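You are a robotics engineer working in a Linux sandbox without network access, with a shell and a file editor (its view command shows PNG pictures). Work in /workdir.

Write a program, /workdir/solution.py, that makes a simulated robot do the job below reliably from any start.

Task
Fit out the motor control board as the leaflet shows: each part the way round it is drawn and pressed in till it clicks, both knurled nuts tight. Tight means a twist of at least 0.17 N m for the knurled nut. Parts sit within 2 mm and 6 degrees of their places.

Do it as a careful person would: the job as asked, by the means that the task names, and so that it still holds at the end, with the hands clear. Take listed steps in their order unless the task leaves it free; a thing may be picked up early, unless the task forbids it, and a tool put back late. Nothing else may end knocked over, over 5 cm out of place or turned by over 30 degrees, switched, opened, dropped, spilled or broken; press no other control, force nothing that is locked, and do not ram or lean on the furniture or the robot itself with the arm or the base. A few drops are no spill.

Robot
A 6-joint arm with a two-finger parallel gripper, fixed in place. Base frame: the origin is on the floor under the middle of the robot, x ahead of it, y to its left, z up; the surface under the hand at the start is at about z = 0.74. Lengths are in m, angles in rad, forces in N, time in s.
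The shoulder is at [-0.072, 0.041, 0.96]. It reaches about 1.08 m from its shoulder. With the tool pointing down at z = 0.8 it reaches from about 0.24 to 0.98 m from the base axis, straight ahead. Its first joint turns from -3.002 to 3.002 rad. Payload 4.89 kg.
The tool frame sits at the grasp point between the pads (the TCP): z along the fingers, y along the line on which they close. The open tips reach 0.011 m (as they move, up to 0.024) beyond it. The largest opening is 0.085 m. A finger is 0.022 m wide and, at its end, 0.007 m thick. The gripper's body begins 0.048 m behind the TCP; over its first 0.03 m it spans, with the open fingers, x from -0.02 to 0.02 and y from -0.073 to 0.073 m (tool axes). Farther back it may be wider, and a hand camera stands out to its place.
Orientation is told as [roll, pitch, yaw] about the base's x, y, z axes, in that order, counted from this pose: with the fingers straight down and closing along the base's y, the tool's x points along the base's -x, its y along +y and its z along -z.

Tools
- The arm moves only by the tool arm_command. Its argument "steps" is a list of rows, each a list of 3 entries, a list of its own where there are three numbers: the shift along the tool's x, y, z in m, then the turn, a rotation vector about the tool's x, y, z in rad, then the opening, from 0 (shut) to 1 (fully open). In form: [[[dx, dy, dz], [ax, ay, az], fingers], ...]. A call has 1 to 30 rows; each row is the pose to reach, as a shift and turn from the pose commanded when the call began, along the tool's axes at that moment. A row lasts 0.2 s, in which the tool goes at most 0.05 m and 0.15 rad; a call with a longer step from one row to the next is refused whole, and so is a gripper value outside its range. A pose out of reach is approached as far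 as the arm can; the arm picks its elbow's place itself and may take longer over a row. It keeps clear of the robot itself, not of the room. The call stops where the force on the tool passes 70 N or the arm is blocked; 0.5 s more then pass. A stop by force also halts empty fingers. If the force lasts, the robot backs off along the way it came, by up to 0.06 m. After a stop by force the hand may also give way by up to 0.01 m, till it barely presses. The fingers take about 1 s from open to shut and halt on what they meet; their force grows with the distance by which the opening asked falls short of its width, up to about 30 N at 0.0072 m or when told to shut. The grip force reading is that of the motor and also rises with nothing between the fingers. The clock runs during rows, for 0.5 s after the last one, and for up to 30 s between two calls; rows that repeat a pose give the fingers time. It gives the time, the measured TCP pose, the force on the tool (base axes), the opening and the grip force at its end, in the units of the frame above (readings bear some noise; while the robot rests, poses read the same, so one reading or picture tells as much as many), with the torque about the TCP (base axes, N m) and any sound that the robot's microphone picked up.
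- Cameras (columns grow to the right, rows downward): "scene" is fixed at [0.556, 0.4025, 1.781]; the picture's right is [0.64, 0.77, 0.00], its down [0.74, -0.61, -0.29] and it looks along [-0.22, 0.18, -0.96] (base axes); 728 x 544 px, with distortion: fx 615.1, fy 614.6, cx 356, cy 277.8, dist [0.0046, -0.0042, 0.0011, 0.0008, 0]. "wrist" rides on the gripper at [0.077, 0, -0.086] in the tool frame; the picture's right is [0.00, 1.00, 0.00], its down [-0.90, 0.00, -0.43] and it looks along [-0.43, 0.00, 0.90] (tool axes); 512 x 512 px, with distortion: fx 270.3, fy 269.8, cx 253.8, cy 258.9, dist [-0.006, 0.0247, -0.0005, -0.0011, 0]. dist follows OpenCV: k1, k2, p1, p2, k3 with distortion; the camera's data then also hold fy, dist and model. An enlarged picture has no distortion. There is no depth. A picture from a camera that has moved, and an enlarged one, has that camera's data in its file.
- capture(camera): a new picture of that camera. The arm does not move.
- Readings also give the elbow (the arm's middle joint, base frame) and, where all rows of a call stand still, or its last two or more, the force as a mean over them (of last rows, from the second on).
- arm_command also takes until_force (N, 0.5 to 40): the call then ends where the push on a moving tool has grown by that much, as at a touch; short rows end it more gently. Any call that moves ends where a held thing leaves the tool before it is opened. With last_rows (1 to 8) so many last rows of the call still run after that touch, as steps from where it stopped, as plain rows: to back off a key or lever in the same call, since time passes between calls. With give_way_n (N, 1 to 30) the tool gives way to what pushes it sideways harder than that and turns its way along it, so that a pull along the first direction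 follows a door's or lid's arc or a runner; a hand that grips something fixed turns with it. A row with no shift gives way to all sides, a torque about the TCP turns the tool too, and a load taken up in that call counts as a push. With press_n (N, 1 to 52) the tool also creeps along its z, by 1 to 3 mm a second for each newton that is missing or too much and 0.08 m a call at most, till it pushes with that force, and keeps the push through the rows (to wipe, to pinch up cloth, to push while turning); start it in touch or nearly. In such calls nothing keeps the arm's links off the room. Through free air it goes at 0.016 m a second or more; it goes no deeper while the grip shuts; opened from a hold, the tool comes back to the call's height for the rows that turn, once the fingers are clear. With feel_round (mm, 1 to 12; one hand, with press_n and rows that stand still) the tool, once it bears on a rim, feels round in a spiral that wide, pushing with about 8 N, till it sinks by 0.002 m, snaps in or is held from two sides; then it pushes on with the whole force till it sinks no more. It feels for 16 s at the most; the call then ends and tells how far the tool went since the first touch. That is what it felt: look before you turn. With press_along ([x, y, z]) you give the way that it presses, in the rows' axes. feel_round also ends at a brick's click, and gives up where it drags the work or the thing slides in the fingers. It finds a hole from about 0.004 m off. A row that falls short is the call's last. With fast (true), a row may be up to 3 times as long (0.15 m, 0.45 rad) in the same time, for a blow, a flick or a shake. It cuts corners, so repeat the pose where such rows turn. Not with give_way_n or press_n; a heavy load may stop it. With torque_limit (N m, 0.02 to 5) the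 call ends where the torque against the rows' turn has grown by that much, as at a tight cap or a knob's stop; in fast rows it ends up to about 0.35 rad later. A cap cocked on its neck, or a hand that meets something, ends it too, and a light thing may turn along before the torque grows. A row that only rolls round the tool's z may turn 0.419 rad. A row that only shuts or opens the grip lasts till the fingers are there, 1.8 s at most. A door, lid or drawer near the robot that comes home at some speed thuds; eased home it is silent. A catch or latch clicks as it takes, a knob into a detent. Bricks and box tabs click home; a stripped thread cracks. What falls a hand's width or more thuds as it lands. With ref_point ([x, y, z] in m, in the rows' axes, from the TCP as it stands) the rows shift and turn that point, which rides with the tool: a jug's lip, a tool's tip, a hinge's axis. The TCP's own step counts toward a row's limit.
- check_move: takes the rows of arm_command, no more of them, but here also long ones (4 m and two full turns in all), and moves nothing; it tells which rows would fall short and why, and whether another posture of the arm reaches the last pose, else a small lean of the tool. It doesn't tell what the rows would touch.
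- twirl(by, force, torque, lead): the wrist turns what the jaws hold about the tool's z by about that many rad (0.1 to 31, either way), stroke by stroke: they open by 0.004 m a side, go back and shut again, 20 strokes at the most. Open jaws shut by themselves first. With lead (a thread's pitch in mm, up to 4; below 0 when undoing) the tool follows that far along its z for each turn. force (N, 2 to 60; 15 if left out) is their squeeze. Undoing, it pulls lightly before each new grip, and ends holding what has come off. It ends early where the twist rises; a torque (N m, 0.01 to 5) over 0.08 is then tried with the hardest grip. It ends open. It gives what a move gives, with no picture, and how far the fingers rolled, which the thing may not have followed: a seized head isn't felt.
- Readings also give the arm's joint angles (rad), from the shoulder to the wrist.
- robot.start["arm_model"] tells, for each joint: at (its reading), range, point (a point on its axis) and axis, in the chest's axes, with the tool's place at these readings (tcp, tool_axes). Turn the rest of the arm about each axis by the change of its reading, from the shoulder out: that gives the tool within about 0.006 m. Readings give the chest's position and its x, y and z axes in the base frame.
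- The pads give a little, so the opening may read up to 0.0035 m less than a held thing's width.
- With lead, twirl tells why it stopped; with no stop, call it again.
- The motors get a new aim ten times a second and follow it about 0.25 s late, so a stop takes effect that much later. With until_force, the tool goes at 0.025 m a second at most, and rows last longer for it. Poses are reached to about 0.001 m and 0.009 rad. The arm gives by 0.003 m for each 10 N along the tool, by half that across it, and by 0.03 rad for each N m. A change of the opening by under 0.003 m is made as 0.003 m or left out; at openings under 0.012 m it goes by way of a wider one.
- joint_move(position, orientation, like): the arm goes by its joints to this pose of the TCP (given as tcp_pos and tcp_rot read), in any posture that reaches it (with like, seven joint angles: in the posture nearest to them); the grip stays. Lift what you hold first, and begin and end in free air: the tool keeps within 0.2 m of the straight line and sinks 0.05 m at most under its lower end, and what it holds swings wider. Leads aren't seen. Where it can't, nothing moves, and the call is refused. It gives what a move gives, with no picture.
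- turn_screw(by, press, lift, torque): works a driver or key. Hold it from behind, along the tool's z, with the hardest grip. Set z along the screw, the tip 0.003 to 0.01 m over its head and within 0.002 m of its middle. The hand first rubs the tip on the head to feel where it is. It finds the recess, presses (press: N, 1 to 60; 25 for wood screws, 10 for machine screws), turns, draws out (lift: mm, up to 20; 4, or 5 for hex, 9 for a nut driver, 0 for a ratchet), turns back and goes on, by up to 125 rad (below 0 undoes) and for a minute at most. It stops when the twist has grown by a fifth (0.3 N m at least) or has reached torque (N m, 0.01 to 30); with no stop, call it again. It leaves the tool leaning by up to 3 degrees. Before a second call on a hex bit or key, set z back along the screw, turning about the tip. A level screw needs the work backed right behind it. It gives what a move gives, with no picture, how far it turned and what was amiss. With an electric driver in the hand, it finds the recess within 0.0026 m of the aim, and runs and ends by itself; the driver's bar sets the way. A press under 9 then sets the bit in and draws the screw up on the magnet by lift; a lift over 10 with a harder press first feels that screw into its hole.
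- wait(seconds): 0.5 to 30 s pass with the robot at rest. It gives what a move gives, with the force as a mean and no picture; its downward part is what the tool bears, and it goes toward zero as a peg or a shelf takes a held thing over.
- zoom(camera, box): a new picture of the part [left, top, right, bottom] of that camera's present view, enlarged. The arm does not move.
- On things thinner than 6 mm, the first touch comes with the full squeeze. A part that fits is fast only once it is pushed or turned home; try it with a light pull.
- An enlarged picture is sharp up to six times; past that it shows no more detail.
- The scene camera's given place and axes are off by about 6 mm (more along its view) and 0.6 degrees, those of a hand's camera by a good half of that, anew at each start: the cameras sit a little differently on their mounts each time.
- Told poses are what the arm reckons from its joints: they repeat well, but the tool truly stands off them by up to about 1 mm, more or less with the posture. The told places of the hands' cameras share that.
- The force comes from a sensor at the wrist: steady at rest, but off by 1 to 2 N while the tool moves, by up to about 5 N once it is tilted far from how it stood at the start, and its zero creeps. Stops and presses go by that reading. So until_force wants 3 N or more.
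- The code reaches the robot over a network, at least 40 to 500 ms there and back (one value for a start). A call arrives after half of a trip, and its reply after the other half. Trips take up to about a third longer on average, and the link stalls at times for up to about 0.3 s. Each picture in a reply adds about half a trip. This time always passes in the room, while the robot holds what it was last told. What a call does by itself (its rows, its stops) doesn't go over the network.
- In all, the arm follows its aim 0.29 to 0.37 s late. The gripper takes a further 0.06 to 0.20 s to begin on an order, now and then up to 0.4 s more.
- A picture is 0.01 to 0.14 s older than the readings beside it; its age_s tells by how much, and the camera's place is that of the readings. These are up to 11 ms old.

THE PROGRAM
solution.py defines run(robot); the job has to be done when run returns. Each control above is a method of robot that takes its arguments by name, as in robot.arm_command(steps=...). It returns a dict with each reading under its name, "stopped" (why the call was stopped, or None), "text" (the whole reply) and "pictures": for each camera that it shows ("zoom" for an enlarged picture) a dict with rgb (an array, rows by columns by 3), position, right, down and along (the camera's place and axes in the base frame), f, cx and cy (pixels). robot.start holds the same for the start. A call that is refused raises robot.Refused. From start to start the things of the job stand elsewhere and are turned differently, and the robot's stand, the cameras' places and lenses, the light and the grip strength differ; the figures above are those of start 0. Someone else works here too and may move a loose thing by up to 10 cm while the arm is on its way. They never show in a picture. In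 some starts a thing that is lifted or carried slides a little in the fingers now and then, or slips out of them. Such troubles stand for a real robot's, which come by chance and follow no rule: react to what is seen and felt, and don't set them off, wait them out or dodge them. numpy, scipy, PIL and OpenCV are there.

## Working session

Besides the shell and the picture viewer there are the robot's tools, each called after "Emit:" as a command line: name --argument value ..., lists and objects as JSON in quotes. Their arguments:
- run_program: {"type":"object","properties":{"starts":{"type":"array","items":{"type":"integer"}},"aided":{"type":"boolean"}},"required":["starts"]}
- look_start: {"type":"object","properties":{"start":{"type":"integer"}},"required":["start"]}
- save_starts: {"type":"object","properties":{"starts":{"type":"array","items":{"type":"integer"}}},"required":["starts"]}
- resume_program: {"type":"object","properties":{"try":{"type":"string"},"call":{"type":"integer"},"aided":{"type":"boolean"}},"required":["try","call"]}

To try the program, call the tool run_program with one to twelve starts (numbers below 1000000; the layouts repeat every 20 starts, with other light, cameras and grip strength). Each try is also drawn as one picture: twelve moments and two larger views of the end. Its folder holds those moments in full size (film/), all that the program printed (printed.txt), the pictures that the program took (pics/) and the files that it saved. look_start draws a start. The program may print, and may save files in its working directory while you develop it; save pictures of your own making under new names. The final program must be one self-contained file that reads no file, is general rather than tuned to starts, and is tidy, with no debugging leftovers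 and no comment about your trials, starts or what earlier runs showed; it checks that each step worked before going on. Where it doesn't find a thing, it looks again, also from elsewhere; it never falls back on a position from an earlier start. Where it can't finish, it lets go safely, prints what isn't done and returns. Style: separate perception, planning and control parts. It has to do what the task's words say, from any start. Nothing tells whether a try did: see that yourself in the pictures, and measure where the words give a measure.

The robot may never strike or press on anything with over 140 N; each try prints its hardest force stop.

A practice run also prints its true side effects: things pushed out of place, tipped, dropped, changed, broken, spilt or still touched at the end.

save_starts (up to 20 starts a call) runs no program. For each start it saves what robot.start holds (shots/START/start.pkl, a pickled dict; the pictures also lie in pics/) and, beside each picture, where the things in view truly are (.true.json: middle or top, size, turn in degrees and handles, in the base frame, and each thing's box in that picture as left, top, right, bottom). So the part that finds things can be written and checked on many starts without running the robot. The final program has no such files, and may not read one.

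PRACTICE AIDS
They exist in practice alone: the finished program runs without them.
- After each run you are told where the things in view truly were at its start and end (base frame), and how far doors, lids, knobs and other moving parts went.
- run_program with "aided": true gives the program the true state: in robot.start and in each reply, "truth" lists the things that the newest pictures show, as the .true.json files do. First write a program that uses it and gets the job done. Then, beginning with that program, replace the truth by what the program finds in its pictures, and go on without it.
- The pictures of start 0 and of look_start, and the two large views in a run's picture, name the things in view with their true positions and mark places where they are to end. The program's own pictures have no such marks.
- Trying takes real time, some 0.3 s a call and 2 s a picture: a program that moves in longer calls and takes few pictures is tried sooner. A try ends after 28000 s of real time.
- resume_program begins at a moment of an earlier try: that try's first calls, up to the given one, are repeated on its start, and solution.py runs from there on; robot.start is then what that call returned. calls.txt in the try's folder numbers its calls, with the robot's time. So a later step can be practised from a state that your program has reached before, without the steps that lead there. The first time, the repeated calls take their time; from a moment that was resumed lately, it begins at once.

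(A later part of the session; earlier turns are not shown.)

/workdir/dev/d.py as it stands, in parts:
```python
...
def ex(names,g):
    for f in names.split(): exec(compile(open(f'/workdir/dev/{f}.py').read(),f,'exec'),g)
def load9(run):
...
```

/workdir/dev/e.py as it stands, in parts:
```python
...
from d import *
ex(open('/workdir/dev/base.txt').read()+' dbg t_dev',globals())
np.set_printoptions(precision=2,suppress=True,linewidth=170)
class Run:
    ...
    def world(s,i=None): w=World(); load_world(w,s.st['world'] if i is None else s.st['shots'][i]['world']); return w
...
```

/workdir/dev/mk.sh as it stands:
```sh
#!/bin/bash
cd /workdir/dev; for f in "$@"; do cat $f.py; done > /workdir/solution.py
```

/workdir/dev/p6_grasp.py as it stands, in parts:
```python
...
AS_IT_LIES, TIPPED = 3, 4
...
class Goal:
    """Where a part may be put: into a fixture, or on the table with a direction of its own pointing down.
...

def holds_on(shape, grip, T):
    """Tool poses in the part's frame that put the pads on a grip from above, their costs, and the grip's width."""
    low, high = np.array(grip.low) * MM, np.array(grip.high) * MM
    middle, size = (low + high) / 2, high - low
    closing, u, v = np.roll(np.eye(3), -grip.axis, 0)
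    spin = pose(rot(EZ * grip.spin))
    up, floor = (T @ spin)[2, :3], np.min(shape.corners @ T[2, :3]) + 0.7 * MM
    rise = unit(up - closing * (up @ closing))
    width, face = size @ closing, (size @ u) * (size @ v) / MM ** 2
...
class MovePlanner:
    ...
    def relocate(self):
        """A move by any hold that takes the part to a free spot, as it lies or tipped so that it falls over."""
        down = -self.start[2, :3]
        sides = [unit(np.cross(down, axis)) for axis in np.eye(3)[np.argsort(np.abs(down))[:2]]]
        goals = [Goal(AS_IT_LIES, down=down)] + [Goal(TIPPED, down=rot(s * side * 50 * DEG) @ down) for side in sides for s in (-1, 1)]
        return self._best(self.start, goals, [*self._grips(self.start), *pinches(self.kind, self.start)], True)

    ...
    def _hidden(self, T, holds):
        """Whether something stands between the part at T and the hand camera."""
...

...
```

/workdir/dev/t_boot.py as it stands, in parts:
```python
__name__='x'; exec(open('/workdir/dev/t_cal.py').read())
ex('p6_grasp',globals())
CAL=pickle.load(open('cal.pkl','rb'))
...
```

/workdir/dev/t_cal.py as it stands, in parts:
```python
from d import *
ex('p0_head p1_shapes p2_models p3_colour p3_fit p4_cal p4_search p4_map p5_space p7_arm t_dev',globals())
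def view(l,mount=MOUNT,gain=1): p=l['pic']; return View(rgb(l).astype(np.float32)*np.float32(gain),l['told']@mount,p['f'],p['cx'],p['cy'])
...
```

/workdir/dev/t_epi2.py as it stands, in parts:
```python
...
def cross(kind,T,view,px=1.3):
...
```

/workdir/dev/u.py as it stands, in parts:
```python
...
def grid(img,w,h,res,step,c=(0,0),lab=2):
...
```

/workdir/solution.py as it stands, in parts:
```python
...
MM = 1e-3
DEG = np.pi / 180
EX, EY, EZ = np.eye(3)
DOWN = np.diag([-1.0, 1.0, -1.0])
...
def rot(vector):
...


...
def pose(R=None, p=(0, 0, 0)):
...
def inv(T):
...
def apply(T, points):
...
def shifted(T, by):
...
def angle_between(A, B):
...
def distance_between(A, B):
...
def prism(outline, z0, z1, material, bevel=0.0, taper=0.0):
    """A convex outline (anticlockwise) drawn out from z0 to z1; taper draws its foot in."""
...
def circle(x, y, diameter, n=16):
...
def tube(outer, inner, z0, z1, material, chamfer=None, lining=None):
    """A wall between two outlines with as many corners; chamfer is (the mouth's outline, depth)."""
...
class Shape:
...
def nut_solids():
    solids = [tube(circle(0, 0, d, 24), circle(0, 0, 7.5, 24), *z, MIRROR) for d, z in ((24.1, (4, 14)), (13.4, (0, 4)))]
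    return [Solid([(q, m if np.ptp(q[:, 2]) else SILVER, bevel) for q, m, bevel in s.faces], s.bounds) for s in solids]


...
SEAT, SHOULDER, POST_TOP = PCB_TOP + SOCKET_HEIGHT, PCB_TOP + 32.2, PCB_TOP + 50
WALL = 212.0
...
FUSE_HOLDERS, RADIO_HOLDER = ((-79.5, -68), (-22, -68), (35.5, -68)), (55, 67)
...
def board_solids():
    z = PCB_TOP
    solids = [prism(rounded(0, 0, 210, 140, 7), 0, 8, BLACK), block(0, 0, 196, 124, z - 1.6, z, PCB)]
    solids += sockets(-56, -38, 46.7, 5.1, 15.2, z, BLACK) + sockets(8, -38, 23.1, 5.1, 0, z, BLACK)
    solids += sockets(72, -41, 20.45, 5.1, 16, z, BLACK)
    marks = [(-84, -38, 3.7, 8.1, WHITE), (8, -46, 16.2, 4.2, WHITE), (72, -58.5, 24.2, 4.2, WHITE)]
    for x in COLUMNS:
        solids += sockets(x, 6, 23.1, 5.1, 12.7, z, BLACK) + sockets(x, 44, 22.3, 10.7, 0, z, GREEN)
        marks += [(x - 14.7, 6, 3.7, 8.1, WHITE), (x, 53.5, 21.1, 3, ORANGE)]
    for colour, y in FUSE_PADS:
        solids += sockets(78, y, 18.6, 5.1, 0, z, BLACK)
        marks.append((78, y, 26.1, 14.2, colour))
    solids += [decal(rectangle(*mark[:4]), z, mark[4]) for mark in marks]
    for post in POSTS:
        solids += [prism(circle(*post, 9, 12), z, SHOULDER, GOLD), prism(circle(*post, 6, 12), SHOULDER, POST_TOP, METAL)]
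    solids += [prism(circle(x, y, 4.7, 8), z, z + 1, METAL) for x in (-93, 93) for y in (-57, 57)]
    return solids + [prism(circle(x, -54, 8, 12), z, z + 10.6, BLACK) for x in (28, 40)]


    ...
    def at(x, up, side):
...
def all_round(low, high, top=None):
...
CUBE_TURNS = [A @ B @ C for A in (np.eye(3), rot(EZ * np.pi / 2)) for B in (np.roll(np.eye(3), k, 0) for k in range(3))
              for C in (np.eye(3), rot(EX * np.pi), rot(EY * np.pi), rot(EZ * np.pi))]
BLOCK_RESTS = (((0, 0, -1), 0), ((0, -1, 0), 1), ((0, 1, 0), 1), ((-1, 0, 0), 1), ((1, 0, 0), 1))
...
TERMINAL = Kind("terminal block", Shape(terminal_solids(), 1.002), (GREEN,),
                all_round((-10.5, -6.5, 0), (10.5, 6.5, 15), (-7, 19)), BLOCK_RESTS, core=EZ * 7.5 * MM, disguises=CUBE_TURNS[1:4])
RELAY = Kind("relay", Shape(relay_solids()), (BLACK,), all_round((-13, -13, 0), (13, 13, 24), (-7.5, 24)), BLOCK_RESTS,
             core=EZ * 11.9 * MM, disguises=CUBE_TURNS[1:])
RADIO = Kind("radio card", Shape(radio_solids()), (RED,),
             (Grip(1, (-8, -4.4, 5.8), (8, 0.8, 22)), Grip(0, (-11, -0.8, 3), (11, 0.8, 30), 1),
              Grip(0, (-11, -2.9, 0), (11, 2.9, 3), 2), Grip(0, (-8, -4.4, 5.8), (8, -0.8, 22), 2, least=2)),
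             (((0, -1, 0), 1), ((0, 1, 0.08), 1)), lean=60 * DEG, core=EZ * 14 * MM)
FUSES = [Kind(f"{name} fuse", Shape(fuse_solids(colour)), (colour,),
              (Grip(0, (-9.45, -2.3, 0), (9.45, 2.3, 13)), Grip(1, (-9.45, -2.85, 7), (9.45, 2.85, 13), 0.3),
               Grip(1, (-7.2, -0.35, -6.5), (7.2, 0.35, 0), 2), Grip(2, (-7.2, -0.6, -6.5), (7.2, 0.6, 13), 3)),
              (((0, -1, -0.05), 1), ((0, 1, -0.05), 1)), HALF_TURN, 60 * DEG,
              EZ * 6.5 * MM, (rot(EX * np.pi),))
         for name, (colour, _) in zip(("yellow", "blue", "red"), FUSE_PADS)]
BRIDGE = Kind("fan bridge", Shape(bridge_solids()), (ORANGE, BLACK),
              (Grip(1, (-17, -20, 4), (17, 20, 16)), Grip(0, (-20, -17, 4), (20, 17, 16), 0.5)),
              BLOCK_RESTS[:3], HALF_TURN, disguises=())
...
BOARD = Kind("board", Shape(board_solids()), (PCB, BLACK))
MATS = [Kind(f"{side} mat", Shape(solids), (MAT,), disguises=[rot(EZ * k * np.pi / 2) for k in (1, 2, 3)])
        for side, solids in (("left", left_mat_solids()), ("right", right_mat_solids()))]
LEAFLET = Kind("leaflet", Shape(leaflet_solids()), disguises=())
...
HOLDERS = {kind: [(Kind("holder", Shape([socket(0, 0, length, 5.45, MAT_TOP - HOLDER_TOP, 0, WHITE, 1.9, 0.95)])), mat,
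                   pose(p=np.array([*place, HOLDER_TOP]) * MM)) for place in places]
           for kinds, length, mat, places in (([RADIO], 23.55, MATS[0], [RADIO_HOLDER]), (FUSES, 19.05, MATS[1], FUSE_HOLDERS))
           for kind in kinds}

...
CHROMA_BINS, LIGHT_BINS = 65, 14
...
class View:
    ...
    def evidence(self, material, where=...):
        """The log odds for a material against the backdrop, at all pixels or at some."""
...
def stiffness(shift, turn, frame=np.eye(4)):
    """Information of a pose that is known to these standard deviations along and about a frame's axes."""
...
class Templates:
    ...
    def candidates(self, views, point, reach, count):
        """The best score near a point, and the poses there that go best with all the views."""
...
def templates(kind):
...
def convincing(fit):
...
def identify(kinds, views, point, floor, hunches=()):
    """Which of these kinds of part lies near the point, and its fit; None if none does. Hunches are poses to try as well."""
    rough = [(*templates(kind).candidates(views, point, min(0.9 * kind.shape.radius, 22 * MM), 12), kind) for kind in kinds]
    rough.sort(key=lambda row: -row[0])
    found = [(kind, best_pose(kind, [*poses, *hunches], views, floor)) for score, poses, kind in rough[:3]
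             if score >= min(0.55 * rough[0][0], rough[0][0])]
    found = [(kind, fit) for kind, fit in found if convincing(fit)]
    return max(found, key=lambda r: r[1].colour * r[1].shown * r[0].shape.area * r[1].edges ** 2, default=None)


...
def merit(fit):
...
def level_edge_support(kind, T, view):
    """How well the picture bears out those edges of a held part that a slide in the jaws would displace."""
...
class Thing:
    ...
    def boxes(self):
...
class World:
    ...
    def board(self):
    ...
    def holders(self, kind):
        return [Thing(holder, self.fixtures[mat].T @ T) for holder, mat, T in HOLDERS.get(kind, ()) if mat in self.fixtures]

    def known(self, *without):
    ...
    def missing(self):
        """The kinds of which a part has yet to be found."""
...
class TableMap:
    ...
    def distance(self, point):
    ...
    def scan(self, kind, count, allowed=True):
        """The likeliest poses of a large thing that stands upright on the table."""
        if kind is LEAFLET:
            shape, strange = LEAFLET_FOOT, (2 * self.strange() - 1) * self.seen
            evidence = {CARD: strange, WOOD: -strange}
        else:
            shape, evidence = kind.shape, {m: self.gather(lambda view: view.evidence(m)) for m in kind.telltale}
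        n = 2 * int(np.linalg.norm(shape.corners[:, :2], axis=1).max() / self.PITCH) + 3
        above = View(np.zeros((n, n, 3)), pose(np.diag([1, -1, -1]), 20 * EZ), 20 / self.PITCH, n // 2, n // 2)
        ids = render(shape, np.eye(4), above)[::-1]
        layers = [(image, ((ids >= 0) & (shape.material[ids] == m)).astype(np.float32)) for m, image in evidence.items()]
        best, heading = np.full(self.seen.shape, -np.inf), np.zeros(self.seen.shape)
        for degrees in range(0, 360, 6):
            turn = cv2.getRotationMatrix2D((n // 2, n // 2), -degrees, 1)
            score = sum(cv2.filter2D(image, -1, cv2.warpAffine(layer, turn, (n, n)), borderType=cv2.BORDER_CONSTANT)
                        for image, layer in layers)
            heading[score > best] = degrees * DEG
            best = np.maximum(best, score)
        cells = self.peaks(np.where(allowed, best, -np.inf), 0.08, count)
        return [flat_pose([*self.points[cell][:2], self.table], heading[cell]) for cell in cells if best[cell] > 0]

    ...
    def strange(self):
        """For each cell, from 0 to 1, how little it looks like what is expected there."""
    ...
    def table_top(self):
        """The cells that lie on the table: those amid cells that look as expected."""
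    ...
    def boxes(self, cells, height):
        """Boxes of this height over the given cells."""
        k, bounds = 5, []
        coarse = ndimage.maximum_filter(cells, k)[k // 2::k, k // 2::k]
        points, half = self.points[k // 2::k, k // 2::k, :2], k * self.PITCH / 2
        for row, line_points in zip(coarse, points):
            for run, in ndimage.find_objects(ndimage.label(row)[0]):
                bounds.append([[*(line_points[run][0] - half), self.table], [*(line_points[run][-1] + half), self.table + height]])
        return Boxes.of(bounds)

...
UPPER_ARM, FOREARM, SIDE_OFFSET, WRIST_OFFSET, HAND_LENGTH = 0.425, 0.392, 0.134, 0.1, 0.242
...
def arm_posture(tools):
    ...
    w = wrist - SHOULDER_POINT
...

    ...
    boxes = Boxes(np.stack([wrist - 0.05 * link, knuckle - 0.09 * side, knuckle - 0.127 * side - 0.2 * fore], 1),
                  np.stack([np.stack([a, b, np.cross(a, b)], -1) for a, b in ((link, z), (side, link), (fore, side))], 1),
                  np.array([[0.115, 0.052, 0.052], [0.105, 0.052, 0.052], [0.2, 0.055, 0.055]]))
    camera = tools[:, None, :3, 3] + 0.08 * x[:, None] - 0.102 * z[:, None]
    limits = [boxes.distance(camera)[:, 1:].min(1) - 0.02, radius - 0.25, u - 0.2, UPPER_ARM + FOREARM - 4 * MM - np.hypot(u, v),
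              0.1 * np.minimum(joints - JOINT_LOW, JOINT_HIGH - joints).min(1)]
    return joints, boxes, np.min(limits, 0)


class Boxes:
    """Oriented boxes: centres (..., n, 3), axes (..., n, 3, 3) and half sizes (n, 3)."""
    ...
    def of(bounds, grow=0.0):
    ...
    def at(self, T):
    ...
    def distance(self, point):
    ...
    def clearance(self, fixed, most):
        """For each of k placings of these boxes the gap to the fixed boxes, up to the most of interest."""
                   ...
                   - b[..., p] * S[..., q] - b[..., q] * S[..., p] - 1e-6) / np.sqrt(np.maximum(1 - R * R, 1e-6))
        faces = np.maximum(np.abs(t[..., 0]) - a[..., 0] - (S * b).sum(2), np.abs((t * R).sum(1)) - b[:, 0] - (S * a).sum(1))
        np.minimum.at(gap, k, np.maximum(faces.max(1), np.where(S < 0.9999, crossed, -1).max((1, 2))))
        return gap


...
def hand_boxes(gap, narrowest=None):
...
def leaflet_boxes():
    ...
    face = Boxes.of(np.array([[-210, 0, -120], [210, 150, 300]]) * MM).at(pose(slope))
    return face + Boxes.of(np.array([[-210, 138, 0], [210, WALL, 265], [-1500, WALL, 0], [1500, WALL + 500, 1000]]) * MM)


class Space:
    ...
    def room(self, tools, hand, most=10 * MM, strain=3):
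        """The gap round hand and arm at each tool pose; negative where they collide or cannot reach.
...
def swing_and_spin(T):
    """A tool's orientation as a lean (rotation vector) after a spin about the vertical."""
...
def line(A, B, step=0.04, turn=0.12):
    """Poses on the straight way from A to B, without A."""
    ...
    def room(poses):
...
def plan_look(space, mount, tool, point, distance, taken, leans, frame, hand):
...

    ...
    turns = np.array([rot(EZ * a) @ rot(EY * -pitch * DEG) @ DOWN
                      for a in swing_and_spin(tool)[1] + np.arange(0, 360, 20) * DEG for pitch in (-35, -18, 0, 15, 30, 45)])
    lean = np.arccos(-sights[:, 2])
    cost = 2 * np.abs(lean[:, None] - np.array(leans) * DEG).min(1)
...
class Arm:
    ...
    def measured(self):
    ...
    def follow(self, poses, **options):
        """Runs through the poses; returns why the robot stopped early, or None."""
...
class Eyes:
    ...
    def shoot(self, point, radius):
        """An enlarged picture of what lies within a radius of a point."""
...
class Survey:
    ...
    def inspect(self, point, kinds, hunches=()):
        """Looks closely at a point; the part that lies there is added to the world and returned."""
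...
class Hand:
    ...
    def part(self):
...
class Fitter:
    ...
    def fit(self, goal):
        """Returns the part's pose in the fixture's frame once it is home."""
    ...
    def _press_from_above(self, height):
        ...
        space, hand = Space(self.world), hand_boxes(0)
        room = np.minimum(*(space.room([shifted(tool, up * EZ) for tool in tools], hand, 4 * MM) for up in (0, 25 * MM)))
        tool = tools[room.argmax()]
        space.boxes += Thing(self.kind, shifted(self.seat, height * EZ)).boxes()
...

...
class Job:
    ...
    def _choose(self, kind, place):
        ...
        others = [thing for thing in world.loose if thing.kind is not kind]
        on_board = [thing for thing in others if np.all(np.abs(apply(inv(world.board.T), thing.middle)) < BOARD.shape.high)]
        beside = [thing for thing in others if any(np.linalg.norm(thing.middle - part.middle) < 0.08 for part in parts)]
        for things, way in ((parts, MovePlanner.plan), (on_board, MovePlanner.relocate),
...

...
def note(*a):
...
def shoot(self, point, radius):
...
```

```bash
cd /workdir/dev; cat > /tmp/wrap.py <<'E'
R = {
('p2_models',69): '''    solids = [tube(circle(0, 0, d, 24), circle(0, 0, 7.5, 24), *z, MIRROR)
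              for d, z in ((24.1, (4, 14)), (13.4, (0, 4)))]''',
('p2_models',102): '''        solids += [prism(circle(*post, 9, 12), z, SHOULDER, GOLD),
                   prism(circle(*post, 6, 12), SHOULDER, POST_TOP, METAL)]''',
('p2_models',160): '''    """A block of a part (mm) that the jaws can squeeze along one of the part's axes.

    spin turns the block about the part's z; least is the smallest area of it that the pads may cover.
    """''',
('p2_models',209): '''                all_round((-10.5, -6.5, 0), (10.5, 6.5, 15), (-7, 19)), BLOCK_RESTS,
                core=EZ * 7.5 * MM, disguises=CUBE_TURNS[1:4])''',
('p2_models',250): '''           for kinds, length, mat, places in (([RADIO], 23.55, MATS[0], [RADIO_HOLDER]),
                                              (FUSES, 19.05, MATS[1], FUSE_HOLDERS))''',
('p3_colour',38): '''    k = np.clip(((r + g + b) / 3 - 2.5) * 4.4, 0, LIGHT_BINS - 1).astype(np.int32)
    return (i * CHROMA_BINS + j) * LIGHT_BINS + k''',
('p3_fit',162): '''        covered = (length[edge] / count[edge] / spacing).clip(0, 1)
        self.weight = (covered * np.where(crease & (other >= 0), 0.5, 1))[keep]''',
('p4_search',118): '''    """Which of these kinds of part lies near the point, and its fit, or None. Hunches are poses to try as well."""''',
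('p4_search',119): '''    rough = [(*templates(kind).candidates(views, point, min(0.9 * kind.shape.radius, 22 * MM), 12), kind)
             for kind in kinds]''',
('p4_held',33): '''    One picture tells little of depth and of a turn between the pads, so these are kept unless the part has slid.''',
('p4_held',40): '''    moved = np.linalg.norm(apply(still.T, kind.shape.middle) - middle)
    if moved < 3 * leeway and level_edge_support(kind, still.T, view) > 0.6:''',
('p4_held',45): '''        slide = np.linalg.norm(apply(fit.T, kind.shape.middle) - middle)
        return merit(fit) - 2.5 * angle_between(fit.T, T) - 40 * slide''',
('p4_held',48): '''    loosely = (stiffness(np.array([1.2, 1.2, 3]) * MM, 1)
               + stiffness(np.array([1, 0.5 * MM, 1]), [0.03, 0.08, 0.03], tool))''',
('p4_held',64): '''    half = max(heights) / 2
    fits = [fit for fit in fits if convincing(fit) and fit.edges > 0.7 and angle_between(fit.T, seat) < 8 * DEG''',
('p4_held',65): '''            and np.all(np.abs((inv(seat) @ fit.T)[:3, 3] - half * EZ) < [2 * MM, 2 * MM, half + 2.5 * MM])]''',
('p4_map',38): '''        return [Thing(holder, self.fixtures[mat].T @ T)
                for holder, mat, T in HOLDERS.get(kind, ()) if mat in self.fixtures]''',
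('p4_map',64): '''        xs, ys = np.meshgrid(centre[0] + steps, centre[1] + steps)
        self.points = np.stack([xs, ys, np.full(xs.shape, table + 0.01)], -1)''',
('p4_map',109): '''        layers = [(image, ((ids >= 0) & (shape.material[ids] == m)).astype(np.float32))
                  for m, image in evidence.items()]''',
('p4_map',143): '''        strange = self.strange() > 0.6
        solid = ndimage.binary_opening(strange, np.ones((14, 14)))''',
('p4_map',144): '''        return ndimage.binary_propagation(solid, mask=ndimage.binary_dilation(solid, iterations=8) & strange)''',
('p4_map',166): '''                bounds.append([[*(line_points[run][0] - half), self.table],
                               [*(line_points[run][-1] + half), self.table + height]])''',
('p5_space',36): '''                  np.stack([np.stack([a, b, np.cross(a, b)], -1)
                            for a, b in ((link, z), (side, link), (fore, side))], 1),''',
('p5_space',39): '''    limits = [boxes.distance(camera)[:, 1:].min(1) - 0.02, radius - 0.25, u - 0.2,
              UPPER_ARM + FOREARM - 4 * MM - np.hypot(u, v),''',
('p5_space',102): '''        faces = np.maximum(np.abs(t[..., 0]) - a[..., 0] - (S * b).sum(2),
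                           np.abs((t * R).sum(1)) - b[:, 0] - (S * a).sum(1))''',
('p5_space',143): '''    return face + Boxes.of(np.array([[-210, 138, 0], [210, WALL, 265],
                                     [-1500, WALL, 0], [1500, WALL + 500, 1000]]) * MM)''',
('p5_space',249): '''                      for a in swing_and_spin(tool)[1] + np.arange(0, 360, 20) * DEG
                      for pitch in (-35, -18, 0, 15, 30, 45)])''',
('p5_space',258): '''    framed = (np.abs(x) < np.where(y < 0.3, frame, 0.1)) & (np.abs(y) < np.minimum(frame, 0.36))
    s, t = np.nonzero((seen[..., 2] > 0) & framed)''',
('p6_grasp',57): '''    deep, aside = all_pairs(np.arange(-8 * MM, 15 * MM, step), np.arange(-14 * MM, 15 * MM, 2 * step))''',
('p6_grasp',101): '''    offsets, heights = all_pairs(np.linspace(-0.8, 0.8, 11) * shape.radius, np.array([0.8, 2.5, 5, 9]) * MM)''',
('p6_grasp',127): '''            hand = hand_boxes(width + 10 * MM, width + 4 * MM)
            free = hand.at(holds).clearance(Boxes.of(shape.boxes), 1 * MM) > -0.1 * MM''',
('p6_grasp',158): '''        part = Boxes.of(kind.shape.boxes)
        self.goals = self.rests + [goal for goal in seats if part.at(goal.T[None]).clearance(others, 2 * MM) > MM]''',
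('p6_grasp',168): '''        goals = [Goal(AS_IT_LIES, down=down)]
        goals += [Goal(TIPPED, down=rot(s * side * 50 * DEG) @ down) for side in sides for s in (-1, 1)]''',
('p6_grasp',191): '''            costs = (1.5 * lean + (2 if goal.turns_left < 0 else 6) * camera_low
                     + 15 * np.maximum(steepness - np.cos(32 * DEG), 0))''',
('p6_grasp',228): '''                    costs[alive] += (extra + 3 * self._hidden(where, holds[alive]) if counts
                                     else np.where(np.isinf(extra), np.inf, 0))''',
('p7_arm',83): '''            poses = line(start, near, (1 if again else 4) * MM, 0.03) + line(near, target, 1 * MM)
            if not self.follow(poses, until_force=force):''',
('p7_arm',119): '''        reached = self.measured()
        if stopped or distance_between(reached, target) > 4 * MM or angle_between(reached, target) > 0.03:''',
('p7_arm',120): '''            self.tool = reached''',
('p8_survey',133): '''        behind = apply(inv(world.fixtures[LEAFLET].T), table.points)[..., 1]
        allowed = allowed & table.table_top() & (behind < (WALL - 15) * MM)''',
('p8_survey',140): '''                alike = [other for other in world.missing() if (other is BRIDGE) == (kind is BRIDGE)]
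                thing = self.inspect(point, alike)''',
('p9_hand',59): '''        moved = np.linalg.norm(thing.middle - apply(planned, kind.shape.middle))
        if moved > 3 * MM or angle_between(thing.T, planned) > 7 * DEG:''',
('p9_hand',90): '''        middle = apply(self.part, kind.shape.middle * [1, 1, 0.5])
        shot = self.eyes.shoot(middle, max(radius, kind.shape.radius + 15 * MM))''',
('p9_hand',271): '''        tools = [self.seat @ pose(rot(EZ * a * DEG) @ DOWN, point) for a in (90, 270, 0, 180, 45, 135, 225, 315)]''',
('p9_hand',273): '''        room = np.minimum(*(space.room([shifted(tool, up * EZ) for tool in tools], hand, 4 * MM)
                            for up in (0, 25 * MM)))''',
('pa_job',71): '''        on_board = [thing for thing in others
                    if np.all(np.abs(apply(inv(world.board.T), thing.middle)) < BOARD.shape.high)]''',
}
for f in {k[0] for k in R}:
    L=open(f+'.py').read().split('\n')
    for (g,n),t in R.items():
        if g==f:
            if (g,n) in (('p4_held',64),('p4_map',143),('p7_arm',120)): print(L[n-1])
            L[n-1]=t
    open(f+'.py','w').write('\n'.join(L))
s=open('p6_grasp.py').read()
s=s.replace('''def holds_on(''','''def all_pairs(a, b):
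    return (grid.ravel() for grid in np.meshgrid(a, b))


def holds_on(''',1); open('p6_grasp.py','w').write(s)
E
python3 /tmp/wrap.py
cat > final.py <<'E'
import re, ast, sys, symtable, builtins
src=''.join(open(f'/workdir/dev/{f}.py').read() for f in open('/workdir/dev/base.txt').read().split()+['pb_run'])
src='\n'.join(l for l in src.split('\n') if not l.strip().startswith('note('))
src=re.sub(r'\n{4,}','\n\n\n',src)
src=re.sub(r'([^\n])\n\n(class |def |@|# =====+\n# )',r'\1\n\n\n\2',src)
src=re.sub(r'(# =====+)\n\n\n(class |def |@)',r'\1\n\n\2',src)
tree=ast.parse(src)
names={}
for n in ast.walk(tree):
    if isinstance(n,ast.Name) and isinstance(n.ctx,ast.Load): names[n.id]=names.get(n.id,0)+1
    if isinstance(n,ast.Attribute) and isinstance(n.ctx,ast.Load): names[n.attr]=names.get(n.attr,0)+1
top=symtable.symtable(src,'s','exec')
G={s.get_name() for s in top.get_symbols() if s.is_assigned() or s.is_imported()}
print('unused globals',[g for g in G if g not in names])
def walk(t):
    yield t
    for c in t.get_children(): yield from walk(c)
for t in walk(top):
    for s in t.get_symbols():
        n=s.get_name()
        if s.is_global() and s.is_referenced() and n not in G and not hasattr(builtins,n): print('undefined',n,t.get_name())
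for fn in ast.walk(tree):
    if isinstance(fn,ast.FunctionDef):
        st={n.id for n in ast.walk(fn) if isinstance(n,ast.Name) and isinstance(n.ctx,ast.Store)}|{a.arg for a in fn.args.args}
        ld={n.id for n in ast.walk(fn) if isinstance(n,ast.Name) and isinstance(n.ctx,ast.Load)}
        u=st-ld-{'_','self'}
        if u: print('unused local',fn.name,u)
        if fn.name not in names and not fn.name.startswith('__'): print('unused def',fn.name)
st={n.attr for n in ast.walk(tree) if isinstance(n,ast.Attribute) and isinstance(n.ctx,ast.Store)}
print('unused attrs',[a for a in st if a not in names])
print('lines',src.count('\n'),'longest',max(map(len,src.split('\n'))))
open(sys.argv[1] if len(sys.argv)>1 else '/workdir/solution.py','w').write(src)
E
python3 final.py /tmp/final.py
```

```text
    fits = [fit for fit in fits if convincing(fit) and fit.edges > 0.7 and angle_between(fit.T, seat) < 8 * DEG
            self.tool = self.measured()
        solid = ndimage.binary_opening(self.strange() > 0.6, np.ones((14, 14)))
unused globals ['_']
unused attrs []
lines 2586 longest 120
```

```bash
cd /workdir/dev; ./mk.sh $(cat base.txt) pb_run dbg xf; python3 -c "
import ast;ast.parse(open('/workdir/solution.py').read())"; cat t_plan.py | head -30; OMP_NUM_THREADS=1 timeout 500 python3 t_plan.py 3 2>&1 | tail -22
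```

```text
exec(open('/workdir/dev/e.py').read())
from scipy.spatial import ConvexHull
EMB=pickle.load(open('embedded.pkl','rb'))
def way(w,A,B,boxes,tag,without=()):
    t0=time.time(); p=plan_way(Space(w),A,B,boxes)
    if p is None:
        sp=Space(w); print('      NO WAY',tag,A[:3,3],B[:3,3],'lean %.0f %.0f'%(lean_of(A)/DEG,lean_of(B)/DEG),'room',sp.room([A,B],boxes,.03)*1e3,*arm_posture(np.array([A,B]))[0],arm_posture(np.array([A,B]))[2]*1e3); return ''
    h=max(T[2,3] for T in p)-w.table
    return (' %s^%.0f'%(tag,h*1e3) if h>.15 else '')+(' SLOW%.0f'%(time.time()-t0) if time.time()-t0>2 else '')
def stable(kind):
    P=kind.shape.corners; H=ConvexHull(P); c=np.average(kind.shape.boxes.mean(1),0,np.prod(np.ptp(kind.shape.boxes,axis=1),1)); out=[]
    for eq in np.unique(np.round(H.equations,5),axis=0):
        n,d=eq[:3],eq[3]; q=c-(c@n+d)*n
        m=(H.equations[:,:3]@q+H.equations[:,3]); oth=H.equations[:,:3]@n<.9999
        if m.max()<2e-5 and not any(n@o>.98 for o in out): out.append(unit(n))
    return out
def fall(kind,T,w):
    d=-T[2,:3]; S=stable(kind); S=[x for x in S if x@d<.8 or True]; 
    flat=[np.array(x[0],float) for x in kind.rests]; n=max(flat+[x for x in S if x@d>.9],key=lambda x:unit(x)@d)
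    R=turn_onto(T[:3,:3]@unit(n),-EZ)@T[:3,:3]; m=apply(T,kind.shape.middle); U=pose(R,m-R@kind.shape.middle)
    return shifted(U,EZ*(w.table-apply(U,kind.shape.corners)[:,2].min()))
def fit_place(w,num,tool):
    kind,place=PLACES[num]; line_=kind.name.split()[0][:4]+':'; n=0
    for k in range(6):
        ps=[(MovePlanner(w,t,place),t) for t in w.loose if t.kind is kind]; t0=time.time()
        opts=[(p.plan(),t) for p,t in ps]; opts=[o for o in opts if o[0]] or [o for o in [(p.relocate(),t) for p,t in ps] if o[0]]
        if not opts:
            t=ps[0][1]; w.loose.remove(t); w.seated[num]=place; return line_+' NO PLAN %s down %s'%(t.middle,-t.T[2,:3]),n,tool
        m,t=min(opts,key=lambda o:o[0].cost); a,b=t.T@m.hold,m.goal.T@m.hold; n+=1
        line_+='[%s%.0f>%.0f%s c%.1f'%('' if m.opening-m.width>.009 else '!'*(1+(m.opening-m.width<.005)),np.sign(a[2,0])*lean_of(a)/DEG,np.sign(b[2,0])*lean_of(b)/DEG,'H' if m.goal.fixture and m.goal.turns_left==0 else {3:' RELOC',4:' RELOC-TIP'}.get(m.goal.turns_left,''),m.cost-6*(1+m.goal.turns_left))
3 35 moves 20s moto:[-2>-2 RELOC c3.4][-48>55 c4.2][-0>-0 c0.5] radi:[0>0 c0.3] yell:[52>-35 c6.0] blue:[-32>55H c6.2 carry^170][-0>0 c1.1] red:[-32>55H c6.6][0>0 c1.1]
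```

```bash
(for i in $(seq 1 120); do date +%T; free -m | sed -n 2p; ps -eo rss,pcpu,args --sort=-rss | head -4 | cut -c1-120; sleep 60; done > /tmp/mon.txt 2>&1 &)
```

```text
(no output)
```

Emit:
run_program --starts '[47,58,49,59,60,63,65,72,73]'

```text
start 47: the program ran to its end; ended at 2154 s after 1040 calls; force stops 0; side effects: none; picture: runs/023_start47/film.png
truly, at the start (base frame, m): control board chassis middle [0.798, -0.018, 0.771], turned -89.0 degrees; fan bridge middle [0.813, -0.464, 0.752], turned 31.0 degrees; motor driver middle [0.626, 0.303, 0.751], turned -132.0 degrees; terminal block middle [0.802, 0.314, 0.762], turned -90.0 degrees; motor driver middle [0.71, 0.359, 0.751], turned 56.0 degrees; terminal block middle [0.751, 0.238, 0.754], turned 89.0 degrees; motor driver middle [0.769, 0.333, 0.756], turned 124.0 degrees; terminal block middle [0.782, 0.258, 0.754], turned 80.0 degrees; motor driver middle [0.619, 0.096, 0.751], turned -146.0 degrees; terminal block middle [0.621, 0.162, 0.746], turned 42.0 degrees; flat fuse middle [0.933, -0.377, 0.742], turned 91.0 degrees; flat fuse middle [0.702, -0.191, 0.75], turned -32.0 degrees; flat fuse middle [0.688, -0.321, 0.75], turned 31.0 degrees; relay middle [0.639, -0.196, 0.753], turned 48.0 degrees; processor card middle [0.85, 0.312, 0.756], turned 96.0 degrees; radio card middle [0.865, 0.175, 0.768], turned -90.0 degrees
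truly, at the end (base frame, m): control board chassis middle [0.798, -0.019, 0.771], turned -89.0 degrees; fan bridge middle [0.803, 0.002, 0.794], turned -90.0 degrees; motor driver middle [0.803, 0.017, 0.767], turned -89.0 degrees; terminal block middle [0.841, 0.05, 0.769], turned -89.0 degrees; motor driver middle [0.804, -0.046, 0.767], turned -90.0 degrees; terminal block middle [0.842, -0.046, 0.769], turned -90.0 degrees; motor driver middle [0.803, 0.05, 0.767], turned -89.0 degrees; terminal block middle [0.842, -0.014, 0.769], turned -89.0 degrees; motor driver middle [0.804, -0.015, 0.767], turned -89.0 degrees; terminal block middle [0.841, 0.018, 0.769], turned -89.0 degrees; flat fuse middle [0.844, -0.097, 0.766], turned 91.0 degrees; flat fuse middle [0.817, -0.097, 0.766], turned -89.0 degrees; flat fuse middle [0.79, -0.096, 0.766], turned 91.0 degrees; relay middle [0.758, -0.091, 0.771], turned -89.0 degrees; processor card middle [0.759, 0.037, 0.767], turned -89.0 degrees; radio card middle [0.759, -0.027, 0.775], turned -89.0 degrees
All parts are home and both nuts are tight.
pics 252 real 2119 cpu 95 peak MB 390

start 58: the program ran to its end; ended at 2279 s after 1019 calls; force stops 0; side effects: none; picture: runs/023_start58/film.png
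truly, at the start (base frame, m): control board chassis middle [0.638, 0.335, 0.771], turned -90.0 degrees; fan bridge middle [0.715, 0.027, 0.762], turned 75.0 degrees; motor driver middle [0.555, 0.598, 0.756], turned 11.0 degrees; terminal block middle [0.686, 0.686, 0.754], turned -55.0 degrees; motor driver middle [0.491, 0.686, 0.751], turned -161.0 degrees; terminal block middle [0.681, 0.546, 0.754], turned -150.0 degrees; motor driver middle [0.508, 0.409, 0.751], turned 127.0 degrees; terminal block middle [0.619, 0.589, 0.754], turned -17.0 degrees; motor driver middle [0.62, 0.512, 0.756], turned 56.0 degrees; terminal block middle [0.468, 0.589, 0.746], turned 85.0 degrees; flat fuse middle [0.593, 0.055, 0.75], turned 175.0 degrees; flat fuse middle [0.519, 0.32, 0.742], turned 22.0 degrees; flat fuse middle [0.814, 0.06, 0.742], turned 122.0 degrees; relay middle [0.524, 0.194, 0.758], turned 180.0 degrees; processor card middle [0.622, 0.666, 0.756], turned 107.0 degrees; radio card middle [0.715, 0.525, 0.768], turned -90.0 degrees
truly, at the end (base frame, m): control board chassis middle [0.638, 0.335, 0.771], turned -90.0 degrees; fan bridge middle [0.643, 0.354, 0.794], turned -90.0 degrees; motor driver middle [0.644, 0.402, 0.767], turned -90.0 degrees; terminal block middle [0.682, 0.37, 0.769], turned -90.0 degrees; motor driver middle [0.644, 0.307, 0.767], turned -90.0 degrees; terminal block middle [0.682, 0.306, 0.769], turned -91.0 degrees; motor driver middle [0.644, 0.339, 0.767], turned -90.0 degrees; terminal block middle [0.682, 0.402, 0.769], turned -90.0 degrees; motor driver middle [0.644, 0.371, 0.767], turned -90.0 degrees; terminal block middle [0.682, 0.338, 0.769], turned -90.0 degrees; flat fuse middle [0.683, 0.256, 0.766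], turned -90.0 degrees; flat fuse middle [0.656, 0.257, 0.766], turned -90.0 degrees; flat fuse middle [0.629, 0.256, 0.766], turned 90.0 degrees; relay middle [0.596, 0.263, 0.771], turned -90.0 degrees; processor card middle [0.6, 0.391, 0.767], turned -91.0 degrees; radio card middle [0.599, 0.326, 0.775], turned -91.0 degrees
All parts are home and both nuts are tight.
pics 243 real 2200 cpu 90 peak MB 366

start 49: the program ran to its end; ended at 2273 s after 1014 calls; force stops 0; side effects: none; picture: runs/023_start49/film.png
truly, at the start (base frame, m): control board chassis middle [0.639, 0.334, 0.771], turned -45.0 degrees; fan bridge middle [0.954, 0.206, 0.755], turned -131.0 degrees; motor driver middle [0.323, 0.444, 0.751], turned 44.0 degrees; terminal block middle [0.407, 0.434, 0.754], turned 77.0 degrees; motor driver middle [0.336, 0.428, 0.751], turned -140.0 degrees; terminal block middle [0.401, 0.526, 0.754], turned -38.0 degrees; motor driver middle [0.491, 0.436, 0.756], turned -111.0 degrees; terminal block middle [0.495, 0.498, 0.762], turned 45.0 degrees; motor driver middle [0.575, 0.462, 0.756], turned 82.0 degrees; terminal block middle [0.519, 0.288, 0.746], turned 89.0 degrees; flat fuse middle [0.968, 0.347, 0.742], turned -54.0 degrees; flat fuse middle [0.576, 0.247, 0.742], turned -29.0 degrees; flat fuse middle [0.735, 0.144, 0.75], turned -15.0 degrees; relay middle [0.76, 0.22, 0.765], turned 45.0 degrees; processor card middle [0.488, 0.595, 0.761], turned -45.0 degrees; radio card middle [0.559, 0.523, 0.768], turned -45.0 degrees
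truly, at the end (base frame, m): control board chassis middle [0.638, 0.334, 0.771], turned -45.0 degrees; fan bridge middle [0.629, 0.353, 0.794], turned 135.0 degrees; motor driver middle [0.662, 0.319, 0.767], turned -45.0 degrees; terminal block middle [0.643, 0.391, 0.769], turned -45.0 degrees; motor driver middle [0.64, 0.341, 0.767], turned -45.0 degrees; terminal block middle [0.689, 0.346, 0.769], turned -45.0 degrees; motor driver middle [0.594, 0.386, 0.767], turned -45.0 degrees; terminal block middle [0.621, 0.413, 0.769], turned -45.0 degrees; motor driver middle [0.617, 0.364, 0.767], turned -45.0 degrees; terminal block middle [0.666, 0.368, 0.769], turned -45.0 degrees; flat fuse middle [0.726, 0.312, 0.766], turned 135.0 degrees; flat fuse middle [0.707, 0.293, 0.766], turned 135.0 degrees; flat fuse middle [0.688, 0.273, 0.766], turned 135.0 degrees; relay middle [0.66, 0.254, 0.772], turned -45.0 degrees; processor card middle [0.571, 0.347, 0.768], turned -45.0 degrees; radio card middle [0.617, 0.301, 0.775], turned -45.0 degrees
All parts are home and both nuts are tight.
pics 248 real 2100 cpu 98 peak MB 348

start 59: the program ran to its end; ended at 2788 s after 1219 calls; force stops 0; side effects: none; picture: runs/023_start59/film.png
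truly, at the start (base frame, m): control board chassis middle [0.315, 0.588, 0.771], turned 0.0 degrees; fan bridge middle [0.593, 0.471, 0.752], turned -2.0 degrees; motor driver middle [-0.012, 0.459, 0.748], turned -30.0 degrees; terminal block middle [0.126, 0.463, 0.75], turned -139.0 degrees; motor driver middle [0.012, 0.514, 0.756], turned -21.0 degrees; terminal block middle [0.092, 0.573, 0.754], turned -96.0 degrees; motor driver middle [0.246, 0.482, 0.751], turned 113.0 degrees; terminal block middle [0.081, 0.617, 0.754], turned 129.0 degrees; motor driver middle [0.156, 0.658, 0.756], turned -82.0 degrees; terminal block middle [0.069, 0.502, 0.754], turned -18.0 degrees; flat fuse middle [0.419, 0.702, 0.742], turned 171.0 degrees; flat fuse middle [0.342, 0.491, 0.742], turned -65.0 degrees; flat fuse middle [0.687, 0.65, 0.746], turned 111.0 degrees; relay middle [0.457, 0.538, 0.761], turned 101.0 degrees; processor card middle [0.024, 0.665, 0.761], turned 0.0 degrees; radio card middle [0.125, 0.665, 0.768], turned 0.0 degrees
truly, at the end (base frame, m): control board chassis middle [0.315, 0.587, 0.771], turned 0.0 degrees; fan bridge middle [0.295, 0.594, 0.794], turned 0.0 degrees; motor driver middle [0.279, 0.593, 0.767], turned 0.0 degrees; terminal block middle [0.247, 0.631, 0.769], turned 0.0 degrees; motor driver middle [0.247, 0.593, 0.767], turned 0.0 degrees; terminal block middle [0.311, 0.631, 0.769], turned 0.0 degrees; motor driver middle [0.342, 0.593, 0.767], turned -1.0 degrees; terminal block middle [0.343, 0.631, 0.769], turned 0.0 degrees; motor driver middle [0.311, 0.593, 0.767], turned 0.0 degrees; terminal block middle [0.279, 0.631, 0.769], turned 0.0 degrees; flat fuse middle [0.393, 0.633, 0.766], turned 180.0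 degrees; flat fuse middle [0.393, 0.606, 0.766], turned 180.0 degrees; flat fuse middle [0.392, 0.579, 0.766], turned 180.0 degrees; relay middle [0.387, 0.546, 0.771], turned 0.0 degrees; processor card middle [0.258, 0.549, 0.768], turned 0.0 degrees; radio card middle [0.322, 0.548, 0.774], turned -1.0 degrees
All parts are home and both nuts are tight.
pics 267 real 2642 cpu 91 peak MB 347

start 60: the program ran to its end; ended at 2560 s after 1056 calls; force stops 0; side effects: none; picture: runs/023_start60/film.png
truly, at the start (base frame, m): control board chassis middle [0.315, 0.688, 0.771], turned 0.0 degrees; fan bridge middle [0.622, 0.818, 0.755], turned 108.0 degrees; motor driver middle [-0.011, 0.608, 0.756], turned 118.0 degrees; terminal block middle [0.006, 0.682, 0.754], turned -71.0 degrees; motor driver middle [0.02, 0.601, 0.756], turned -65.0 degrees; terminal block middle [0.12, 0.651, 0.754], turned -159.0 degrees; motor driver middle [0.404, 0.581, 0.751], turned 111.0 degrees; terminal block middle [0.106, 0.725, 0.754], turned -121.0 degrees; motor driver middle [0.196, 0.571, 0.751], turned 107.0 degrees; terminal block middle [0.237, 0.523, 0.746], turned 107.0 degrees; flat fuse middle [0.68, 0.542, 0.742], turned 66.0 degrees; flat fuse middle [0.445, 0.591, 0.75], turned 129.0 degrees; flat fuse middle [0.533, 0.567, 0.742], turned -35.0 degrees; relay middle [0.334, 0.573, 0.753], turned -4.0 degrees; processor card middle [0.025, 0.766, 0.761], turned 0.0 degrees; radio card middle [0.125, 0.765, 0.768], turned 0.0 degrees
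truly, at the end (base frame, m): control board chassis middle [0.315, 0.687, 0.771], turned 0.0 degrees; fan bridge middle [0.295, 0.693, 0.794], turned 0.0 degrees; motor driver middle [0.28, 0.694, 0.767], turned 0.0 degrees; terminal block middle [0.344, 0.731, 0.769], turned 0.0 degrees; motor driver middle [0.247, 0.694, 0.767], turned 0.0 degrees; terminal block middle [0.28, 0.732, 0.769], turned 0.0 degrees; motor driver middle [0.312, 0.693, 0.767], turned 0.0 degrees; terminal block middle [0.312, 0.732, 0.769], turned 0.0 degrees; motor driver middle [0.344, 0.693, 0.767], turned 0.0 degrees; terminal block middle [0.248, 0.732, 0.769], turned 0.0 degrees; flat fuse middle [0.394, 0.733, 0.766], turned 0.0 degrees; flat fuse middle [0.394, 0.706, 0.766], turned 0.0 degrees; flat fuse middle [0.394, 0.679, 0.766], turned 180.0 degrees; relay middle [0.388, 0.646, 0.771], turned 0.0 degrees; processor card middle [0.259, 0.65, 0.768], turned 0.0 degrees; radio card middle [0.324, 0.649, 0.775], turned -1.0 degrees
All parts are home and both nuts are tight.
pics 251 real 2467 cpu 110 peak MB 484

start 63: the program ran to its end; ended at 2432 s after 1132 calls; force stops 0; side effects: none; picture: runs/023_start63/film.png
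truly, at the start (base frame, m): control board chassis middle [0.738, 0.235, 0.771], turned -90.0 degrees; fan bridge middle [0.655, -0.11, 0.756], turned -178.0 degrees; motor driver middle [0.627, 0.561, 0.751], turned -179.0 degrees; terminal block middle [0.572, 0.318, 0.746], turned 154.0 degrees; motor driver middle [0.694, 0.617, 0.75], turned 155.0 degrees; terminal block middle [0.726, 0.515, 0.754], turned -23.0 degrees; motor driver middle [0.652, 0.49, 0.756], turned 90.0 degrees; terminal block middle [0.775, 0.43, 0.754], turned 160.0 degrees; motor driver middle [0.626, 0.275, 0.751], turned -146.0 degrees; terminal block middle [0.63, 0.204, 0.746], turned 157.0 degrees; flat fuse middle [0.883, -0.043, 0.742], turned -45.0 degrees; flat fuse middle [0.644, 0.33, 0.742], turned -148.0 degrees; flat fuse middle [0.797, -0.164, 0.742], turned -6.0 degrees; relay middle [0.621, 0.031, 0.755], turned -71.0 degrees; processor card middle [0.604, 0.456, 0.749], turned -105.0 degrees; radio card middle [0.815, 0.425, 0.768], turned -90.0 degrees
truly, at the end (base frame, m): control board chassis middle [0.738, 0.235, 0.771], turned -90.0 degrees; fan bridge middle [0.743, 0.255, 0.794], turned -90.0 degrees; motor driver middle [0.744, 0.239, 0.767], turned -91.0 degrees; terminal block middle [0.782, 0.303, 0.769], turned -90.0 degrees; motor driver middle [0.744, 0.207, 0.767], turned -90.0 degrees; terminal block middle [0.782, 0.239, 0.769], turned -90.0 degrees; motor driver middle [0.744, 0.303, 0.767], turned -90.0 degrees; terminal block middle [0.782, 0.207, 0.769], turned -90.0 degrees; motor driver middle [0.744, 0.271, 0.767], turned -90.0 degrees; terminal block middle [0.782, 0.271, 0.769], turned -90.0 degrees; flat fuse middle [0.784, 0.157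, 0.766], turned -90.0 degrees; flat fuse middle [0.757, 0.156, 0.766], turned -90.0 degrees; flat fuse middle [0.73, 0.157, 0.766], turned 90.0 degrees; relay middle [0.696, 0.162, 0.771], turned -90.0 degrees; processor card middle [0.7, 0.291, 0.767], turned -90.0 degrees; radio card middle [0.699, 0.227, 0.775], turned -91.0 degrees
All parts are home and both nuts are tight.
pics 275 real 2290 cpu 100 peak MB 354

start 65: the program ran to its end; ended at 2345 s after 1061 calls; force stops 0; side effects: none; picture: runs/023_start65/film.png
truly, at the start (base frame, m): control board chassis middle [0.674, 0.299, 0.771], turned -45.0 degrees; fan bridge middle [0.901, 0.18, 0.763], turned -45.0 degrees; motor driver middle [0.357, 0.543, 0.75], turned -148.0 degrees; terminal block middle [0.474, 0.57, 0.754], turned -131.0 degrees; motor driver middle [0.405, 0.456, 0.756], turned -34.0 degrees; terminal block middle [0.51, 0.521, 0.754], turned -49.0 degrees; motor driver middle [0.604, 0.439, 0.756], turned 127.0 degrees; terminal block middle [0.511, 0.413, 0.754], turned 159.0 degrees; motor driver middle [0.475, 0.335, 0.751], turned 72.0 degrees; terminal block middle [0.598, 0.226, 0.746], turned 29.0 degrees; flat fuse middle [0.973, 0.197, 0.742], turned -80.0 degrees; flat fuse middle [0.735, 0.199, 0.75], turned -119.0 degrees; flat fuse middle [1.014, 0.212, 0.742], turned -38.0 degrees; relay middle [0.795, 0.185, 0.765], turned 45.0 degrees; processor card middle [0.56, 0.522, 0.756], turned 124.0 degrees; radio card middle [0.594, 0.488, 0.768], turned -45.0 degrees
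truly, at the end (base frame, m): control board chassis middle [0.674, 0.299, 0.771], turned -45.0 degrees; fan bridge middle [0.664, 0.317, 0.794], turned 135.0 degrees; motor driver middle [0.698, 0.284, 0.767], turned -45.0 degrees; terminal block middle [0.724, 0.31, 0.769], turned -45.0 degrees; motor driver middle [0.63, 0.351, 0.767], turned -45.0 degrees; terminal block middle [0.657, 0.378, 0.769], turned -45.0 degrees; motor driver middle [0.652, 0.329, 0.767], turned -45.0 degrees; terminal block middle [0.702, 0.333, 0.769], turned -45.0 degrees; motor driver middle [0.675, 0.306, 0.768], turned -45.0 degrees; terminal block middle [0.679, 0.356, 0.769], turned -45.0 degrees; flat fuse middle [0.761, 0.277, 0.766], turned -45.0 degrees; flat fuse middle [0.742, 0.257, 0.766], turned 135.0 degrees; flat fuse middle [0.723, 0.238, 0.766], turned 135.0 degrees; relay middle [0.696, 0.219, 0.772], turned -45.0 degrees; processor card middle [0.607, 0.312, 0.767], turned -45.0 degrees; radio card middle [0.652, 0.266, 0.775], turned -45.0 degrees
All parts are home and both nuts are tight.
pics 254 real 2151 cpu 114 peak MB 357

start 72: the program ran to its end; ended at 2893 s after 1281 calls; force stops 0; side effects: none; picture: runs/023_start72/film.png
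truly, at the start (base frame, m): control board chassis middle [0.675, 0.37, 0.771], turned -43.0 degrees; fan bridge middle [0.943, 0.139, 0.756], turned -47.0 degrees; motor driver middle [0.401, 0.459, 0.751], turned -17.0 degrees; terminal block middle [0.451, 0.612, 0.762], turned -45.0 degrees; motor driver middle [0.33, 0.572, 0.75], turned -142.0 degrees; terminal block middle [0.496, 0.529, 0.754], turned 72.0 degrees; motor driver middle [0.455, 0.416, 0.748], turned 134.0 degrees; terminal block middle [0.564, 0.578, 0.754], turned 15.0 degrees; motor driver middle [0.472, 0.395, 0.751], turned -156.0 degrees; terminal block middle [0.58, 0.306, 0.746], turned 155.0 degrees; flat fuse middle [0.807, 0.385, 0.742], turned 74.0 degrees; flat fuse middle [0.546, 0.342, 0.742], turned -91.0 degrees; flat fuse middle [0.957, 0.194, 0.75], turned -110.0 degrees; relay middle [0.674, 0.203, 0.753], turned 80.0 degrees; processor card middle [0.467, 0.659, 0.756], turned -69.0 degrees; radio card middle [0.594, 0.559, 0.768], turned -45.0 degrees
truly, at the end (base frame, m): control board chassis middle [0.675, 0.37, 0.771], turned -43.0 degrees; fan bridge middle [0.664, 0.389, 0.794], turned 137.0 degrees; motor driver middle [0.653, 0.4, 0.767], turned -43.0 degrees; terminal block middle [0.656, 0.449, 0.769], turned -43.0 degrees; motor driver middle [0.7, 0.356, 0.767], turned -44.0 degrees; terminal block middle [0.679, 0.427, 0.769], turned -43.0 degrees; motor driver middle [0.63, 0.421, 0.767], turned -43.0 degrees; terminal block middle [0.726, 0.383, 0.769], turned -43.0 degrees; motor driver middle [0.677, 0.377, 0.767], turned -43.0 degrees; terminal block middle [0.702, 0.405, 0.769], turned -43.0 degrees; flat fuse middle [0.763, 0.351, 0.766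], turned 137.0 degrees; flat fuse middle [0.745, 0.331, 0.766], turned 137.0 degrees; flat fuse middle [0.727, 0.311, 0.766], turned 137.0 degrees; relay middle [0.7, 0.291, 0.771], turned -43.0 degrees; processor card middle [0.608, 0.382, 0.767], turned -43.0 degrees; radio card middle [0.655, 0.336, 0.775], turned -43.0 degrees
All parts are home and both nuts are tight.
pics 303 real 2570 cpu 106 peak MB 368

start 73: the program ran to its end; ended at 2446 s after 1091 calls; force stops 0; side effects: none; picture: runs/023_start73/film.png
truly, at the start (base frame, m): control board chassis middle [0.709, 0.264, 0.771], turned -45.0 degrees; fan bridge middle [0.996, 0.041, 0.756], turned 37.0 degrees; motor driver middle [0.359, 0.437, 0.751], turned 174.0 degrees; terminal block middle [0.456, 0.202, 0.746], turned 14.0 degrees; motor driver middle [0.391, 0.486, 0.75], turned 14.0 degrees; terminal block middle [0.526, 0.467, 0.762], turned -45.0 degrees; motor driver middle [0.643, 0.399, 0.756], turned -67.0 degrees; terminal block middle [0.595, 0.431, 0.754], turned 126.0 degrees; motor driver middle [0.556, 0.223, 0.751], turned -163.0 degrees; terminal block middle [0.656, 0.114, 0.746], turned -94.0 degrees; flat fuse middle [0.88, -0.001, 0.75], turned 139.0 degrees; flat fuse middle [0.575, 0.245, 0.742], turned 96.0 degrees; flat fuse middle [0.804, -0.048, 0.742], turned -153.0 degrees; relay middle [0.713, 0.049, 0.753], turned 67.0 degrees; processor card middle [0.521, 0.541, 0.756], turned 92.0 degrees; radio card middle [0.629, 0.453, 0.768], turned -45.0 degrees
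truly, at the end (base frame, m): control board chassis middle [0.709, 0.264, 0.771], turned -45.0 degrees; fan bridge middle [0.698, 0.282, 0.794], turned 135.0 degrees; motor driver middle [0.688, 0.293, 0.767], turned -45.0 degrees; terminal block middle [0.737, 0.298, 0.769], turned -44.0 degrees; motor driver middle [0.733, 0.248, 0.767], turned -45.0 degrees; terminal block middle [0.692, 0.343, 0.769], turned -45.0 degrees; motor driver middle [0.665, 0.316, 0.767], turned -45.0 degrees; terminal block middle [0.76, 0.275, 0.769], turned -45.0 degrees; motor driver middle [0.71, 0.271, 0.767], turned -45.0 degrees; terminal block middle [0.714, 0.32, 0.769], turned -45.0 degrees; flat fuse middle [0.797, 0.241, 0.766], turned -45.0 degrees; flat fuse middle [0.778, 0.222, 0.766], turned -45.0 degrees; flat fuse middle [0.759, 0.203, 0.766], turned 135.0 degrees; relay middle [0.731, 0.184, 0.771], turned -45.0 degrees; processor card middle [0.642, 0.277, 0.767], turned -45.0 degrees; radio card middle [0.687, 0.23, 0.776], turned -45.0 degrees
All parts are home and both nuts are tight.
pics 265 real 2261 cpu 171 peak MB 371
```

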